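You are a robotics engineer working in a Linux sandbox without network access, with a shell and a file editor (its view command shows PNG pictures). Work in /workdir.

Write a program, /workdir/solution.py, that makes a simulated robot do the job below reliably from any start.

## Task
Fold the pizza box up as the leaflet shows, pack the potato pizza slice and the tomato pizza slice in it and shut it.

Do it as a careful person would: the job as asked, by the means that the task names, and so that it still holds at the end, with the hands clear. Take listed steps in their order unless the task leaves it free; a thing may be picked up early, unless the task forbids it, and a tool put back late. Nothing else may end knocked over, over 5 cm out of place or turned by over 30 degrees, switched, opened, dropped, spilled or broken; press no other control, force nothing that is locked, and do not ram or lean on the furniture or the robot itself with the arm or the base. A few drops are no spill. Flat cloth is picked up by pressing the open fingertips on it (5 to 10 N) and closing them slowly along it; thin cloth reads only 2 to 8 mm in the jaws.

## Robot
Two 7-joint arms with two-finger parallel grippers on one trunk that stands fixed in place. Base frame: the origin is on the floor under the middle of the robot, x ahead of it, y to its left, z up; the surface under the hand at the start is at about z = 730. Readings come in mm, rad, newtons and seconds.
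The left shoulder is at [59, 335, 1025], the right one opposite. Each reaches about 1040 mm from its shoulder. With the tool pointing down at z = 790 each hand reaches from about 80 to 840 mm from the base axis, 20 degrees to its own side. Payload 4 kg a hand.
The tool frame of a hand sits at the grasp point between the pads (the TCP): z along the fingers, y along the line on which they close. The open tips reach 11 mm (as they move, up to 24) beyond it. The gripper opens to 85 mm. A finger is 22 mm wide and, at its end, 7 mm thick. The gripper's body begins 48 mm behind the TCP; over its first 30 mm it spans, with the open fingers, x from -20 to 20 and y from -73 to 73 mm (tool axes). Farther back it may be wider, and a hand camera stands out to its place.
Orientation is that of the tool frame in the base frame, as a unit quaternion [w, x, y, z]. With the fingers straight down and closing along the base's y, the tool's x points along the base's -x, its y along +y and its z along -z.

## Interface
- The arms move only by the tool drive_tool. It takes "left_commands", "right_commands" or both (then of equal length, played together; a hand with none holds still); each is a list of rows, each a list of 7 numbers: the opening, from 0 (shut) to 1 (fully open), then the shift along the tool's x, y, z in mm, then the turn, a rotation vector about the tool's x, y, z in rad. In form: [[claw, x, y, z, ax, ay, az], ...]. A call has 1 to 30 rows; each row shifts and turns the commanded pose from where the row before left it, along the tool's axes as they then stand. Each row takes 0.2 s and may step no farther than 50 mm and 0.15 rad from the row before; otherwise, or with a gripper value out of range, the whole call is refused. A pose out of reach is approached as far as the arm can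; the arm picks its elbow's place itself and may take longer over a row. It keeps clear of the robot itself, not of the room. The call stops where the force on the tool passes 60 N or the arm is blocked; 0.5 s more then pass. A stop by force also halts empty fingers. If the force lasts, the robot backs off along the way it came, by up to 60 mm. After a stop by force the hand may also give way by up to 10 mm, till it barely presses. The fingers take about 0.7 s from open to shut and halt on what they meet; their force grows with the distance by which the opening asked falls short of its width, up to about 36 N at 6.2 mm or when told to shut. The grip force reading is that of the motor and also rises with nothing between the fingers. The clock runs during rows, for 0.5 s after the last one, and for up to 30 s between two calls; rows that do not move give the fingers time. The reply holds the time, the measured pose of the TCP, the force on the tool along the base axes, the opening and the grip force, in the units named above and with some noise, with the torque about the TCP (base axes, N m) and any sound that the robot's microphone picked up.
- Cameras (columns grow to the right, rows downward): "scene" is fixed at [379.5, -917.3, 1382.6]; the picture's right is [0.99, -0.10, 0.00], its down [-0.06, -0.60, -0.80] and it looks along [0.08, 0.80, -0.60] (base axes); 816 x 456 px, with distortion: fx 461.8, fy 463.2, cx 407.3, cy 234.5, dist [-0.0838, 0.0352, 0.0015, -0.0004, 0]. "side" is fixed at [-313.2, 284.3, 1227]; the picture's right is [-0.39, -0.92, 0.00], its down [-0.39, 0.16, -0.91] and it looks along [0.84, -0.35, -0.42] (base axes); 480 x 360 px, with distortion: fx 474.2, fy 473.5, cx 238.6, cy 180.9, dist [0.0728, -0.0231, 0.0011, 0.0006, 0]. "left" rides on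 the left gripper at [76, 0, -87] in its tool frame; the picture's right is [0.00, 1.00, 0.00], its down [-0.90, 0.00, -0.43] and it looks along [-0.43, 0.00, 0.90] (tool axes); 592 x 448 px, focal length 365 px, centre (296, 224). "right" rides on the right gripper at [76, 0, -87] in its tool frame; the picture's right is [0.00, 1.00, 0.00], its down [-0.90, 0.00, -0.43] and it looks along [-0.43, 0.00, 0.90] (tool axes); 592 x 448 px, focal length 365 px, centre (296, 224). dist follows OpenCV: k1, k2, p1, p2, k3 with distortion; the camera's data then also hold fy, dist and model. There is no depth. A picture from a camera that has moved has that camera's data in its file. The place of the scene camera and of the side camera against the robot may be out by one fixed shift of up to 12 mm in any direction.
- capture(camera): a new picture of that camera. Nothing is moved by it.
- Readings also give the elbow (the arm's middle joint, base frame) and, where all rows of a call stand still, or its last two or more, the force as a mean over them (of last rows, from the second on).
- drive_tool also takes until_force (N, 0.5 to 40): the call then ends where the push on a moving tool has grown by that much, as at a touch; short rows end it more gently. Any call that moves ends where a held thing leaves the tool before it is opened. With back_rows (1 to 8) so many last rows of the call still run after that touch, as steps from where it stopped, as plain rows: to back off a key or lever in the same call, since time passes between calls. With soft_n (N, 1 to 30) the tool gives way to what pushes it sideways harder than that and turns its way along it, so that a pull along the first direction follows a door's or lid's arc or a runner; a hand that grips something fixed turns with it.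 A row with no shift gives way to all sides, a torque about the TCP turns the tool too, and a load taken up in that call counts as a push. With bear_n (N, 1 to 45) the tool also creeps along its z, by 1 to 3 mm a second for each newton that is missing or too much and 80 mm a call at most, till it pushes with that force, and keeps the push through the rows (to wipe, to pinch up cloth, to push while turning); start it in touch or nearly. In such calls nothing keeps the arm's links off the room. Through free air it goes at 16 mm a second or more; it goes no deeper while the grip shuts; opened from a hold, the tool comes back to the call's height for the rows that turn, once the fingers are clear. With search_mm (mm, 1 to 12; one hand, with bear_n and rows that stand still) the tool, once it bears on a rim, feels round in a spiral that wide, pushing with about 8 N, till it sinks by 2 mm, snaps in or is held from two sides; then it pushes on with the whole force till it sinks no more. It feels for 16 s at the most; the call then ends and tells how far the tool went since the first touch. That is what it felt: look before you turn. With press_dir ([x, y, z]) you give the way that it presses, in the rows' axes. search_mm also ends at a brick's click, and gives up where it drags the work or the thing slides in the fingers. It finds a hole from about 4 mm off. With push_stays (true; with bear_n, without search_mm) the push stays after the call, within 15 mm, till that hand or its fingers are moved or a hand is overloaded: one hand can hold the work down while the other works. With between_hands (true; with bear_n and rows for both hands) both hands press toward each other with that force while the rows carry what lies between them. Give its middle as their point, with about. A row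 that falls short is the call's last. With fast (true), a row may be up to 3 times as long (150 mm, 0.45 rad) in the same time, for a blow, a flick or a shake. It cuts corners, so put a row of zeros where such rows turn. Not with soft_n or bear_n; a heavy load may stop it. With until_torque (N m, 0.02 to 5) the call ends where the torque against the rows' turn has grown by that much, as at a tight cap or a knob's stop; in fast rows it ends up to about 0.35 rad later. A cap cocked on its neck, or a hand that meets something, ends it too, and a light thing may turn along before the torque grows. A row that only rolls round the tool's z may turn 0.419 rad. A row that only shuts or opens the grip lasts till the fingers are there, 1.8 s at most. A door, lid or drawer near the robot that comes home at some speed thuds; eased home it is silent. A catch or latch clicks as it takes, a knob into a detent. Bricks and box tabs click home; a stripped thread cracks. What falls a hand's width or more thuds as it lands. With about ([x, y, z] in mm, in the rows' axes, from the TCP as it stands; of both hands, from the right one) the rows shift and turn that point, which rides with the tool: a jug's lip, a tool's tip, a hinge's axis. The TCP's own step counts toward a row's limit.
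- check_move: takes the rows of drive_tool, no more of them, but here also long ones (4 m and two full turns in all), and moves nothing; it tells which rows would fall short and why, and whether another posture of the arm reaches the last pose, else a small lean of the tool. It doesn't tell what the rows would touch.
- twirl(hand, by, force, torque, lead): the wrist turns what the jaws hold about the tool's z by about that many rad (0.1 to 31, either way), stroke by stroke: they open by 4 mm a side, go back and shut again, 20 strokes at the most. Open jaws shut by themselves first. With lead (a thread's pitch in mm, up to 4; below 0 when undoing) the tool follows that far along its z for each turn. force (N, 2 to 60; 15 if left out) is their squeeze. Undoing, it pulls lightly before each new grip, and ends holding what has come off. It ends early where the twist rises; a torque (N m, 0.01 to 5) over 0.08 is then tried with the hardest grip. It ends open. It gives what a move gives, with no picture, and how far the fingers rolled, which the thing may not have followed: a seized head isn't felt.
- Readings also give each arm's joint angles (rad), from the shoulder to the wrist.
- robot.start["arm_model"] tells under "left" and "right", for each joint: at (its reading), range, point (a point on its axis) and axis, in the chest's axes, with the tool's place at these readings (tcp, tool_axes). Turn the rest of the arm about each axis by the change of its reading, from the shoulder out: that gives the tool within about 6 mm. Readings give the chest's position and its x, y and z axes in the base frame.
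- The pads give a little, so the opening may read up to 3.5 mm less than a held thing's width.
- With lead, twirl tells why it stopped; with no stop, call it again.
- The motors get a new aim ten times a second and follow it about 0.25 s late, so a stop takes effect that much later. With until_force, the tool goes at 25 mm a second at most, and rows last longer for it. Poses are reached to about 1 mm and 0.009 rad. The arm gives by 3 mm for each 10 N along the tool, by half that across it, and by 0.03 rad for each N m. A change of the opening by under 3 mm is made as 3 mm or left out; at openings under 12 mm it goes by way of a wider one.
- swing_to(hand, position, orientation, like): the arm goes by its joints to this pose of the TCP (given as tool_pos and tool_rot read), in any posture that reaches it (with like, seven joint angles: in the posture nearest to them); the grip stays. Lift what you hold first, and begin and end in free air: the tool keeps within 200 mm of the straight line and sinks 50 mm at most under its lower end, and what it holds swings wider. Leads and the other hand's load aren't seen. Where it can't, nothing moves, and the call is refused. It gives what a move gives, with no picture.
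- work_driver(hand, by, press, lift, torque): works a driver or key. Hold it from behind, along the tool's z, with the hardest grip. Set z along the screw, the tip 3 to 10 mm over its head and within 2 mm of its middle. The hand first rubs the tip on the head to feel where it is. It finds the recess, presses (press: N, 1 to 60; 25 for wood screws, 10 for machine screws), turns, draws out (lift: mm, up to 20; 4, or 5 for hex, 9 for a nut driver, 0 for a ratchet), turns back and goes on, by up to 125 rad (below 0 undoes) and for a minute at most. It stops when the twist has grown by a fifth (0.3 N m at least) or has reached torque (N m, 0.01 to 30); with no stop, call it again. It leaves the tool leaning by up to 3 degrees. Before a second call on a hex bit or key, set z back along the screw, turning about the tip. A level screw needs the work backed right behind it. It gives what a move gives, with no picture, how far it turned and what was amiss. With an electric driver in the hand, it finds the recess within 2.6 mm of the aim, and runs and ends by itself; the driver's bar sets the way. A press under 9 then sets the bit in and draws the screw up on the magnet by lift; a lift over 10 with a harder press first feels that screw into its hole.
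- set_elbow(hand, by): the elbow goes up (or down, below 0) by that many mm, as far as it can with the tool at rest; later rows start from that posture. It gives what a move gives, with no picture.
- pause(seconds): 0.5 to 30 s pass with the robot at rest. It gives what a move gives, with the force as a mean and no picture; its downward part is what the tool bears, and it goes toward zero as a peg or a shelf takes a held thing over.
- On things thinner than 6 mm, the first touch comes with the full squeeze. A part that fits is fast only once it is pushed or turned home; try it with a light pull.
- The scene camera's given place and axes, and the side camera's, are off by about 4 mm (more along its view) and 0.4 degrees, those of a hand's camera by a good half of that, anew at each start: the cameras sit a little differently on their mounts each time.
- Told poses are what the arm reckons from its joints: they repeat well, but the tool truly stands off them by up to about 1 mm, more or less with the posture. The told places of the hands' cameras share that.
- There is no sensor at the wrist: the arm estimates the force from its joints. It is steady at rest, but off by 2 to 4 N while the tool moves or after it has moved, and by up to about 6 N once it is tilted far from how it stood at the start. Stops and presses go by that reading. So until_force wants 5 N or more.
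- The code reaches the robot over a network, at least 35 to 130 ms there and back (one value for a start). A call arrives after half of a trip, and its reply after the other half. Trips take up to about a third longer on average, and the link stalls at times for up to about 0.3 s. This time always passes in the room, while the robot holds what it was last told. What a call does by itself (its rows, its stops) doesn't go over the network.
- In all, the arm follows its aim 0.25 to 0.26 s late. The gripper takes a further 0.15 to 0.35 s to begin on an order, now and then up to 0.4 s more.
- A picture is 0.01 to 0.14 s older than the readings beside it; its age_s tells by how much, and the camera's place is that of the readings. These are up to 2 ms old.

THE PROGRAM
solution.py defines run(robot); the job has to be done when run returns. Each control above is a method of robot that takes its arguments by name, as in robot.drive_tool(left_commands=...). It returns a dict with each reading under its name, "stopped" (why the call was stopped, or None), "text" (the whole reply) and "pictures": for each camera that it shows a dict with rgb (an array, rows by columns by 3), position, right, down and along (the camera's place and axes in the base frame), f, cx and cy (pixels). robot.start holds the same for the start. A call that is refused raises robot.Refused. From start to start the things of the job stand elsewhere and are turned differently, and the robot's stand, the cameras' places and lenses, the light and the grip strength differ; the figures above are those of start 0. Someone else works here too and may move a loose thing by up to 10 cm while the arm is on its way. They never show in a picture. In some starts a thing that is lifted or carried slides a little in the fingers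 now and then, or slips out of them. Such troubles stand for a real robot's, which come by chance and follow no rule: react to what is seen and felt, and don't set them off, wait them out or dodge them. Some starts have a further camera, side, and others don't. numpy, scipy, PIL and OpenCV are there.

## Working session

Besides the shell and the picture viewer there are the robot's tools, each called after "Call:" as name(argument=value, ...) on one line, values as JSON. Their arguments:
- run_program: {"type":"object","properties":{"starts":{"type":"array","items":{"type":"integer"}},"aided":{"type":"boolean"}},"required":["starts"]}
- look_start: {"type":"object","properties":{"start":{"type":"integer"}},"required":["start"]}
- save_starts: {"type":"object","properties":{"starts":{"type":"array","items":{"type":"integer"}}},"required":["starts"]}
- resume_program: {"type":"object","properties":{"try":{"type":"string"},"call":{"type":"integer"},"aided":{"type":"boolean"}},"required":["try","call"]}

Start 0 reads:
clock: 0.0
left_tool_pos: [508.5, 191.9, 1030.4]
left_tool_rot: [0.001, 0.0, 1.0, 0.0]
left_contact_force: [0.0, 0.0, 0.0]
left_moment: [0.0, 0.0, 0.0]
left_grip_width: 85.2
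left_gripper_force: 0.1
left_joint angles: [-0.11, 0.478, -0.653, 1.388, 0.29, 1.372, 2.595]
left_elbow: [248.0, 358.1, 1400.1]
right_tool_pos: [495.7, -221.8, 1029.5]
right_tool_rot: [0.002, -0.001, 1.0, 0.0]
right_contact_force: [0.0, 0.0, 0.0]
right_moment: [0.0, 0.0, 0.0]
right_grip_width: 85.2
right_gripper_force: 0.0
right_joint angles: [-0.405, 0.564, -1.086, 1.456, 0.501, 1.417, 2.452]
right_elbow: [259.0, -423.8, 1383.9]
chest position: [0.1, -0.0, 1024.8]
chest axes: [[1.0, 0.0004, 0.0], [-0.0004, 1.0, 0.0], [0.0, 0.0, 1.0]]
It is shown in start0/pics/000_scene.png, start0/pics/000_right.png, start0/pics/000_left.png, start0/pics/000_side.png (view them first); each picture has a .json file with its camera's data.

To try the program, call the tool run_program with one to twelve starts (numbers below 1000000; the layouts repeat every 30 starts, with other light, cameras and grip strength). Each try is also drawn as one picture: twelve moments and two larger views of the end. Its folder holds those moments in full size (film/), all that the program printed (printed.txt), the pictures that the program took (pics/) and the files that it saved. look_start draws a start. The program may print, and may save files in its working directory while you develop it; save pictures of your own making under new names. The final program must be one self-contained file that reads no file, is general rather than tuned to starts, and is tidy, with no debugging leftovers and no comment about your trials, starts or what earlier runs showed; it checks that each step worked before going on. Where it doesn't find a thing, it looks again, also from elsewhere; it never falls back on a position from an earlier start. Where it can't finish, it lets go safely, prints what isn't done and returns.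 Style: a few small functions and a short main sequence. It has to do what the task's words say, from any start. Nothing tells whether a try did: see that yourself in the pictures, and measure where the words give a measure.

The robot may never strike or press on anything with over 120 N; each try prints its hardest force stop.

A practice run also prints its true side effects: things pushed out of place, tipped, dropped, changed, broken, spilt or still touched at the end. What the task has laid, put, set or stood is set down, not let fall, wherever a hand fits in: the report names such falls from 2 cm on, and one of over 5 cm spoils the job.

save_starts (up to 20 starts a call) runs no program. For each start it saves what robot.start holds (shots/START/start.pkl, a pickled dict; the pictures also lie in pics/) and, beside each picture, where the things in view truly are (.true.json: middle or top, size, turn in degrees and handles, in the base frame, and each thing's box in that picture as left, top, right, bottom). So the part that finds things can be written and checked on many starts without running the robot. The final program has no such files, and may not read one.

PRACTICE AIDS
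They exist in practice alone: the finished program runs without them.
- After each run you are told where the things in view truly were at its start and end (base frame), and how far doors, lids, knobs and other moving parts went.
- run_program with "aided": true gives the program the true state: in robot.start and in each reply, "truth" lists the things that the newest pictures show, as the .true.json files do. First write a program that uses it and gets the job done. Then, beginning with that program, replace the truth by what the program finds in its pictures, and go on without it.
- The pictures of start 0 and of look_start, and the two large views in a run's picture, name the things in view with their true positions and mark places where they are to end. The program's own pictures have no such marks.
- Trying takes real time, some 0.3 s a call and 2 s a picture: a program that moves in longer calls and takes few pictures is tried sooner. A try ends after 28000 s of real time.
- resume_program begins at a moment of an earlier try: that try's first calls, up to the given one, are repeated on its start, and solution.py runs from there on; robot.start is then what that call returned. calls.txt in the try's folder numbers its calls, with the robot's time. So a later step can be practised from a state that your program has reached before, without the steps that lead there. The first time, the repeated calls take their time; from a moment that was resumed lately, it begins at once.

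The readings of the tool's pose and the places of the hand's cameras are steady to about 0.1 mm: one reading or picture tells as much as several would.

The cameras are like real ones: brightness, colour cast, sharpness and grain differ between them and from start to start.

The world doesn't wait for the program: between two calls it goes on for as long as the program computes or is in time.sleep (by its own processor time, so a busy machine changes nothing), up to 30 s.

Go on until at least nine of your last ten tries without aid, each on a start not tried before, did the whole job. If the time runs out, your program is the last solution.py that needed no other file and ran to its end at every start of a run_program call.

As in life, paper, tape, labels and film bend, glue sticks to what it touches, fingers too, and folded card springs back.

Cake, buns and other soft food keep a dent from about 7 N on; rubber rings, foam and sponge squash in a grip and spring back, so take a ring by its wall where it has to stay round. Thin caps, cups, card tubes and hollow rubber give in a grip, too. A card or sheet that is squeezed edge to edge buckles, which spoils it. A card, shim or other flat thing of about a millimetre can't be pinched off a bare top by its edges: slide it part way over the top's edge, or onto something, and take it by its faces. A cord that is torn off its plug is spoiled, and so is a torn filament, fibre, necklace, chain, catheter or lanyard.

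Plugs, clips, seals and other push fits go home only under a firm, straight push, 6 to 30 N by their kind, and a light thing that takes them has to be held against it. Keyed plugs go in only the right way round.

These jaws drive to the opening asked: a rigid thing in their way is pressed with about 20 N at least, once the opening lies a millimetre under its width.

```bash
cd /workdir; ls -laR . | head -50; cat start0/pics/*.json; nproc; free -g; python3 -c "import cv2, scipy, numpy; print(cv2.__version__, scipy.__version__, numpy.__version__)"
```

```text
.:
total 16
drwxr-xr-x  4 agent agent 4096 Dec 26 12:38 .
drwxr-xr-x 22 root  root  4096 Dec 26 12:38 ..
drwxr-xr-x  2 agent agent 4096 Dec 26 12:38 pics
drwxr-xr-x  3 agent agent 4096 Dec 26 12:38 start0

./pics:
total 8
drwxr-xr-x 2 agent agent 4096 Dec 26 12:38 .
drwxr-xr-x 4 agent agent 4096 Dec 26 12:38 ..

./start0:
total 12
drwxr-xr-x 3 agent agent 4096 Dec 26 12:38 .
drwxr-xr-x 4 agent agent 4096 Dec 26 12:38 ..
drwxr-xr-x 2 agent agent 4096 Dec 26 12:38 pics

./start0/pics:
total 1504
drwxr-xr-x 2 agent agent   4096 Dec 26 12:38 .
drwxr-xr-x 3 agent agent   4096 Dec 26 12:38 ..
-rw-r--r-- 1 agent agent    192 Jan  1  1970 000_left.json
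-rw-r--r-- 1 agent agent 374627 Jan  1  1970 000_left.png
-rw-r--r-- 1 agent agent    195 Jan  1  1970 000_right.json
-rw-r--r-- 1 agent agent 331695 Jan  1  1970 000_right.png
-rw-r--r-- 1 agent agent    275 Jan  1  1970 000_scene.json
-rw-r--r-- 1 agent agent 544412 Jan  1  1970 000_scene.png
-rw-r--r-- 1 agent agent    274 Jan  1  1970 000_side.json
-rw-r--r-- 1 agent agent 258479 Jan  1  1970 000_side.png
{"position": [432.7, 192.0, 1117.2], "right": [-0.0013, 1.0, 0.0006], "down": [0.9023, 0.0008, 0.4312], "along": [0.4312, 0.001, -0.9023], "f": 365.3, "cx": 296.0, "cy": 224.0, "age_s": 0.022}{"position": [420.6, -222.7, 1116.4], "right": [-0.0022, 1.0, -0.0002], "down": [0.9015, 0.0021, 0.4327], "along": [0.4327, 0.0007, -0.9015], "f": 365.3, "cx": 296.0, "cy": 224.0, "age_s": 0.036}{"position": [379.5, -917.3, 1382.6], "right": [0.9947, -0.1028, 0.0], "down": [-0.0615, -0.5952, -0.8012], "along": [0.0824, 0.797, -0.5984], "f": 461.8, "cx": 407.3, "cy": 234.5, "fy": 463.2, "dist": [-0.0838, 0.0352, 0.0015, -0.0004, 0], "model": "radial", "age_s": 0.048}{"position": [-313.2, 284.3, 1227.0], "right": [-0.3898, -0.9209, 0.0], "down": [-0.3867, 0.1637, -0.9075], "along": [0.8357, -0.3538, -0.42], "f": 474.2, "cx": 238.6, "cy": 180.9, "fy": 473.5, "dist": [0.0728, -0.0231, 0.0011, 0.0006, 0], "model": "radial", "age_s": 0.043}2
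               total        used        free      shared  buff/cache   available
Mem:               3           0           3           0           0           3
Swap:              0           0           0
4.12.0 1.16.1 2.3.5
```

View /workdir/start0/pics/000_scene.png

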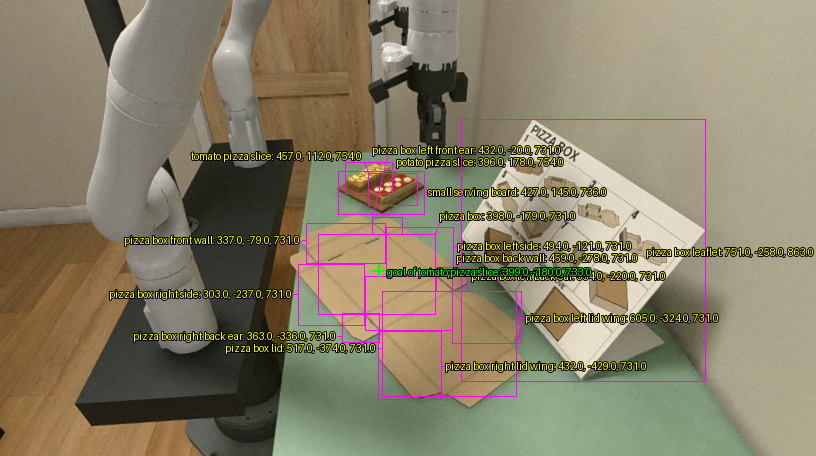

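View /workdir/start0/pics/000_right.png

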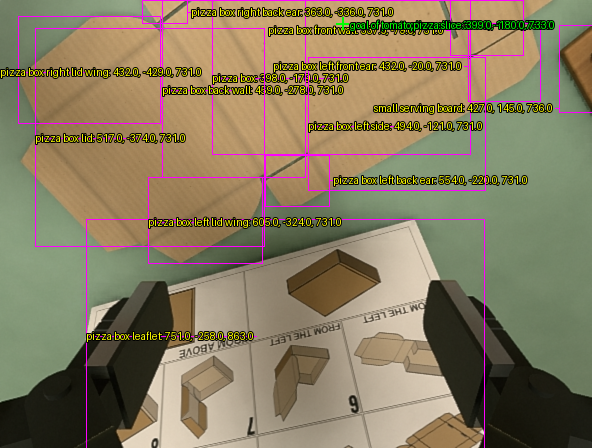

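View /workdir/start0/pics/000_left.png

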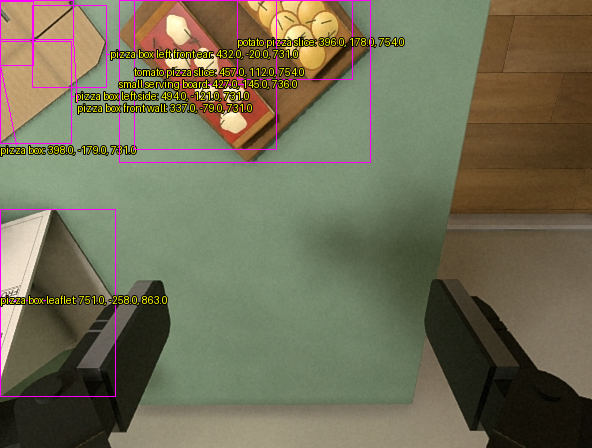

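View /workdir/start0/pics/000_side.png

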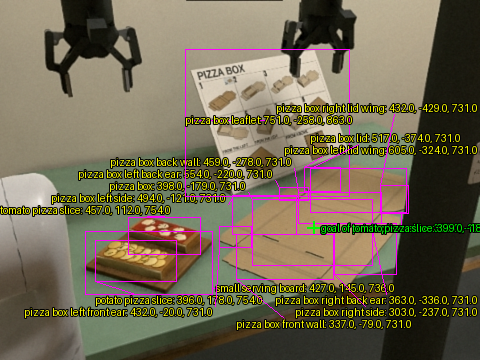

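Call:
save_starts(starts=[0,1,2,3,4,5,6,7,8,9,10,11,12,13,14,15,16,17,18,19])

```text
shots/0: start.pkl, pics/000_scene.true.json, pics/000_right.true.json, pics/000_left.true.json, pics/000_side.true.json
shots/1: start.pkl, pics/000_scene.true.json, pics/000_right.true.json, pics/000_left.true.json, pics/000_side.true.json
shots/2: start.pkl, pics/000_scene.true.json, pics/000_right.true.json, pics/000_left.true.json, pics/000_side.true.json
shots/3: start.pkl, pics/000_scene.true.json, pics/000_right.true.json, pics/000_left.true.json, pics/000_side.true.json
shots/4: start.pkl, pics/000_scene.true.json, pics/000_right.true.json, pics/000_left.true.json, pics/000_side.true.json
shots/5: start.pkl, pics/000_scene.true.json, pics/000_right.true.json, pics/000_left.true.json, pics/000_side.true.json
shots/6: start.pkl, pics/000_scene.true.json, pics/000_right.true.json, pics/000_left.true.json, pics/000_side.true.json
shots/7: start.pkl, pics/000_scene.true.json, pics/000_right.true.json, pics/000_left.true.json, pics/000_side.true.json
shots/8: start.pkl, pics/000_scene.true.json, pics/000_right.true.json, pics/000_left.true.json, pics/000_side.true.json
shots/9: start.pkl, pics/000_scene.true.json, pics/000_right.true.json, pics/000_left.true.json, pics/000_side.true.json
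shots/10: start.pkl, pics/000_scene.true.json, pics/000_right.true.json, pics/000_left.true.json, pics/000_side.true.json
shots/11: start.pkl, pics/000_scene.true.json, pics/000_right.true.json, pics/000_left.true.json, pics/000_side.true.json
shots/12: start.pkl, pics/000_scene.true.json, pics/000_right.true.json, pics/000_left.true.json, pics/000_side.true.json
shots/13: start.pkl, pics/000_scene.true.json, pics/000_right.true.json, pics/000_left.true.json, pics/000_side.true.json
shots/14: start.pkl, pics/000_scene.true.json, pics/000_right.true.json, pics/000_left.true.json, pics/000_side.true.json
shots/15: start.pkl, pics/000_scene.true.json, pics/000_right.true.json, pics/000_left.true.json, pics/000_side.true.json
shots/16: start.pkl, pics/000_scene.true.json, pics/000_right.true.json, pics/000_left.true.json, pics/000_side.true.json
shots/17: start.pkl, pics/000_scene.true.json, pics/000_right.true.json, pics/000_left.true.json, pics/000_side.true.json
shots/18: start.pkl, pics/000_scene.true.json, pics/000_right.true.json, pics/000_left.true.json, pics/000_side.true.json
shots/19: start.pkl, pics/000_scene.true.json, pics/000_right.true.json, pics/000_left.true.json, pics/000_side.true.json
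```

Call:
save_starts(starts=[20,21,22,23,24,25,26,27,28,29])

```text
shots/20: start.pkl, pics/000_scene.true.json, pics/000_right.true.json, pics/000_left.true.json, pics/000_side.true.json
shots/21: start.pkl, pics/000_scene.true.json, pics/000_right.true.json, pics/000_left.true.json, pics/000_side.true.json
shots/22: start.pkl, pics/000_scene.true.json, pics/000_right.true.json, pics/000_left.true.json, pics/000_side.true.json
shots/23: start.pkl, pics/000_scene.true.json, pics/000_right.true.json, pics/000_left.true.json, pics/000_side.true.json
shots/24: start.pkl, pics/000_scene.true.json, pics/000_right.true.json, pics/000_left.true.json, pics/000_side.true.json
shots/25: start.pkl, pics/000_scene.true.json, pics/000_right.true.json, pics/000_left.true.json, pics/000_side.true.json
shots/26: start.pkl, pics/000_scene.true.json, pics/000_right.true.json, pics/000_left.true.json, pics/000_side.true.json
shots/27: start.pkl, pics/000_scene.true.json, pics/000_right.true.json, pics/000_left.true.json, pics/000_side.true.json
shots/28: start.pkl, pics/000_scene.true.json, pics/000_right.true.json, pics/000_left.true.json, pics/000_side.true.json
shots/29: start.pkl, pics/000_scene.true.json, pics/000_right.true.json, pics/000_left.true.json, pics/000_side.true.json
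```

```bash
cd /workdir; ls -R shots/0; cat shots/0/pics/000_scene.true.json; echo; python3 -c "
import pickle
d=pickle.load(open('shots/0/start.pkl','rb'))
for k,v in d.items():
    if k=='pictures':
        for c,p in v.items(): print(c,{a:(b if a!='rgb' else b.shape) for a,b in p.items()})
    else: print(k,':',v)
"
```

```text
shots/0:
pics
start.pkl

shots/0/pics:
000_left.json
000_left.png
000_left.true.json
000_right.json
000_right.png
000_right.true.json
000_scene.json
000_scene.png
000_scene.true.json
000_side.json
000_side.png
000_side.true.json
{"time_s": 0.0, "things": [{"name": "pizza box", "centre": [398.0, -179.0, 731.0], "size": [173.0, 183.0, 3.0], "yaw": -149.0, "tilt": 0, "foot_top_z": [730.0, 733.0], "box": [318, 234, 435, 314]}, {"name": "potato pizza slice", "centre": [396.0, 178.0, 754.0], "size": [52.0, 130.0, 24.0], "yaw": -45.0, "tilt": 0, "foot_top_z": [742.0, 766.0], "box": [345, 162, 392, 193]}, {"name": "pizza box inside", "top": [399.0, -180.0, 733.0], "size": [146.0, 146.0], "yaw": -149.0}, {"name": "tomato pizza slice", "centre": [457.0, 112.0, 754.0], "size": [52.0, 130.0, 24.0], "yaw": -50.0, "tilt": 0, "foot_top_z": [742.0, 766.0], "box": [368, 173, 417, 205]}, {"name": "pizza box left back ear", "centre": [554.0, -220.0, 731.0], "handles": [[556.0, -244.0, 731.0]], "moves": "turns", "axis": [-0.85, -0.52, 0.0], "pivot": [540.0, -196.0, 731.0], "now": 0.0, "shut_open": [90.0, 0.0], "box": [436, 267, 467, 291]}, {"name": "pizza box back wall", "centre": [459.0, -278.0, 731.0], "moves": "turns", "axis": [-0.85, -0.52, 0.0], "pivot": [446.0, -257.0, 731.0], "now": -0.0, "shut_open": [90.0, 0.0], "box": [365, 276, 452, 330]}, {"name": "small serving board", "centre": [427.0, 145.0, 736.0], "size": [165.0, 165.0, 12.0], "yaw": -47.0, "tilt":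 0, "foot_top_z": [730.0, 742.0], "box": [338, 171, 424, 214]}, {"name": "pizza box left side", "centre": [494.0, -121.0, 731.0], "moves": "turns", "axis": [0.52, -0.85, 0.0], "pivot": [472.0, -134.0, 731.0], "now": 0.0, "shut_open": [90.0, 0.0], "box": [386, 227, 453, 276]}, {"name": "pizza box leaflet", "centre": [751.0, -258.0, 863.0], "size": [420.0, 193.0, 265.0], "yaw": -73.0, "tilt": 0, "foot_top_z": [730.0, 995.0], "box": [461, 119, 705, 381]}, {"name": "pizza box left lid wing", "centre": [605.0, -324.0, 731.0], "handles": [[623.0, -326.0, 731.0]], "moves": "turns", "axis": [0.52, -0.85, 0.0], "pivot": [587.0, -331.0, 731.0], "now": 0.0, "shut_open": [90.0, 0.0], "box": [452, 291, 521, 343]}, {"name": "pizza box lid", "centre": [517.0, -374.0, 731.0], "moves": "turns", "axis": [-0.85, -0.52, 0.0], "pivot": [472.0, -300.0, 731.0], "now": 0.0, "shut_open": [90.0, 0.0], "box": [382, 291, 516, 396]}, {"name": "pizza box right back ear", "centre": [363.0, -336.0, 731.0], "handles": [[378.0, -352.0, 731.0]], "moves": "turns", "axis": [-0.85, -0.52, 0.0], "pivot": [348.0, -312.0, 731.0], "now": 0.0, "shut_open": [90.0, 0.0], "box": [342, 313, 379, 342]}, {"name": "pizza box right side", "centre": [303.0, -237.0, 731.0], "moves": "turns", "axis": [-0.52, 0.85, 0.0], "pivot": [324.0, -223.0, 731.0], "now": 0.0, "shut_open": [90.0, 0.0], "box": [298, 264, 364, 325]}, {"name": "pizza box left front ear", "centre": [432.0, -20.0, 731.0], "handles": [[412.0, -6.0, 731.0]], "moves": "turns", "axis": [0.85, 0.52, 0.0], "pivot": [448.0, -45.0, 731.0], "now": -0.0, "shut_open": [90.0, 0.0], "box": [372, 217, 402, 234]}, {"name": "pizza box front wall", "centre": [337.0, -79.0, 731.0], "moves": "turns", "axis": [0.85, 0.52, 0.0], "pivot": [351.0, -100.0, 731.0], "now": -0.0, "shut_open":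 [90.0, 0.0], "box": [306, 223, 385, 263]}, {"name": "pizza box right lid wing", "centre": [432.0, -429.0, 731.0], "handles": [[425.0, -447.0, 731.0]], "moves": "turns", "axis": [-0.52, 0.85, 0.0], "pivot": [447.0, -416.0, 731.0], "now": 0.0, "shut_open": [90.0, 0.0], "box": [378, 331, 441, 399]}]}
stopped : None
text : clock: 0.0
left_tool_pos: [508.5, 191.9, 1030.4]
left_tool_rot: [0.001, 0.0, 1.0, 0.0]
left_contact_force: [0.0, 0.0, 0.0]
left_moment: [0.0, 0.0, 0.0]
left_grip_width: 85.2
left_gripper_force: 0.1
left_joint angles: [-0.11, 0.478, -0.653, 1.388, 0.29, 1.372, 2.595]
left_elbow: [248.0, 358.1, 1400.1]
right_tool_pos: [495.7, -221.8, 1029.5]
right_tool_rot: [0.002, -0.001, 1.0, 0.0]
right_contact_force: [0.0, 0.0, 0.0]
right_moment: [0.0, 0.0, 0.0]
right_grip_width: 85.2
right_gripper_force: 0.0
right_joint angles: [-0.405, 0.564, -1.086, 1.456, 0.501, 1.417, 2.452]
right_elbow: [259.0, -423.8, 1383.9]
chest position: [0.1, -0.0, 1024.8]
chest axes: [[1.0, 0.0004, 0.0], [-0.0004, 1.0, 0.0], [0.0, 0.0, 1.0]]
clock : 0.0
left_tool_pos : [508.5, 191.9, 1030.4]
left_tool_rot : [0.001, 0.0, 1.0, 0.0]
left_contact_force : [0.0, 0.0, 0.0]
left_moment : [0.0, 0.0, 0.0]
left_grip_width : 85.2
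left_gripper_force : 0.1
left_joint angles : [-0.11, 0.478, -0.653, 1.388, 0.29, 1.372, 2.595]
left_elbow : [248.0, 358.1, 1400.1]
right_tool_pos : [495.7, -221.8, 1029.5]
right_tool_rot : [0.002, -0.001, 1.0, 0.0]
right_contact_force : [0.0, 0.0, 0.0]
right_moment : [0.0, 0.0, 0.0]
right_grip_width : 85.2
right_gripper_force : 0.0
right_joint angles : [-0.405, 0.564, -1.086, 1.456, 0.501, 1.417, 2.452]
right_elbow : [259.0, -423.8, 1383.9]
chest position : [0.1, -0.0, 1024.8]
chest axes : [[1.0, 0.0004, 0.0], [-0.0004, 1.0, 0.0], [0.0, 0.0, 1.0]]
scene {'position': array([ 379.5, -917.3, 1382.6]), 'right': array([ 0.9947, -0.1028,  0.    ]), 'down': array([-0.0615, -0.5952, -0.8012]), 'along': array([ 0.0824,  0.797 , -0.5984]), 'f': 461.8, 'cx': 407.3, 'cy': 234.5, 'fy': 463.2, 'dist': array([-0.0838,  0.0352,  0.0015, -0.0004,  0.    ]), 'model': 'radial', 'age_s': 0.048, 'rgb': (456, 816, 3)}
right {'position': array([ 420.6, -222.7, 1116.4]), 'right': array([-2.2e-03,  1.0e+00, -2.0e-04]), 'down': array([0.9015, 0.0021, 0.4327]), 'along': array([ 4.327e-01,  7.000e-04, -9.015e-01]), 'f': 365.3, 'cx': 296.0, 'cy': 224.0, 'age_s': 0.036, 'rgb': (448, 592, 3)}
left {'position': array([ 432.7,  192. , 1117.2]), 'right': array([-1.3e-03,  1.0e+00,  6.0e-04]), 'down': array([9.023e-01, 8.000e-04, 4.312e-01]), 'along': array([ 0.4312,  0.001 , -0.9023]), 'f': 365.3, 'cx': 296.0, 'cy': 224.0, 'age_s': 0.022, 'rgb': (448, 592, 3)}
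side {'position': array([-313.2,  284.3, 1227. ]), 'right': array([-0.3898, -0.9209,  0.    ]), 'down': array([-0.3867,  0.1637, -0.9075]), 'along': array([ 0.8357, -0.3538, -0.42  ]), 'f': 474.2, 'cx': 238.6, 'cy': 180.9, 'fy': 473.5, 'dist': array([ 0.0728, -0.0231,  0.0011,  0.0006,  0.    ]), 'model': 'radial', 'age_s': 0.043, 'rgb': (360, 480, 3)}
arm_model : {'left': {'at': [-0.10961, 0.47735, -0.65293, 1.38806, 0.28955, 1.37113, 2.5953], 'range': [[-3.05433, 3.05433], [-2.19911, 2.19911], [-3.05433, 3.05433], [0.03491, 2.53073], [-3.05433, 3.05433], [-2.04204, 2.04204], [-3.05433, 3.05433]], 'point': [[60.0, 330.0, -128.4], [59.4, 335.3, 0.0], [154.8, 352.3, 186.9], [248.0, 357.4, 375.5], [419.8, 246.0, 336.1], [508.5, 191.9, 315.2], [508.6, 191.8, 147.8]], 'axis': [[0.0, 0.0, -1.0], [-0.1094, 0.994, 0.0], [0.4567, 0.0503, 0.8882], [0.4495, 0.8486, -0.2791], [0.838, -0.5088, -0.1974], [0.5191, 0.8547, 0.0007], [0.0011, 0.0002, -1.0]], 'slides': [False, False, False, False, False, False, False], 'tcp': [508.7, 191.8, 5.7], 'tool_axes': [[-1.0, -0.0005, -0.0011], [-0.0005, 1.0, 0.0002], [0.0011, 0.0002, -1.0]]}, 'right': {'at': [-0.40457, 0.56304, -1.08472, 1.45648, 0.50021, 1.41738, 2.45289], 'range': [[-3.05433, 3.05433], [-2.19911, 2.19911], [-3.05433, 3.05433], [0.03491, 2.53073], [-3.05433, 3.05433], [-2.04204, 2.04204], [-3.05433, 3.05433]], 'point': [[60.0, -330.0, -128.4], [57.9, -334.9, 0.0], [158.6, -385.0, 177.9], [258.6, -424.6, 358.8], [414.4, -288.9, 330.3], [495.0, -222.1, 314.3], [495.3, -222.1, 146.8]], 'axis': [[0.0, 0.0, 1.0], [0.3936, 0.9193, 0.0], [-0.4907, 0.2101, -0.8456], [-0.5035, 0.7237, 0.472], [-0.7625, -0.6291, 0.1512], [-0.6367, 0.7711, -0.0023], [-0.0027, 0.0008, 1.0]], 'slides': [False, False, False, False, False, False, False], 'tcp':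 [495.7, -222.2, 4.8], 'tool_axes': [[-1.0, -0.0015, -0.0027], [-0.0015, 1.0, -0.0008], [0.0027, -0.0008, -1.0]]}}
```

```bash
cd /workdir; mkdir -p v; python3 -c "
from PIL import Image
for k in range(0,30,15):
    W=Image.new('RGB',(3*640,5*360))
    for i in range(15):
        im=Image.open(f'shots/{k+i}/pics/000_scene.png').convert('RGB').resize((640,358))
        W.paste(im,((i%3)*640,(i//3)*360))
    W.save(f'v/scenes{k}.png')
im=Image.open('shots/0/pics/000_scene.png').crop((270,100,730,420)).resize((1380,960),Image.LANCZOS); im.save('v/s0.png')
"
```

```text
(no output)
```

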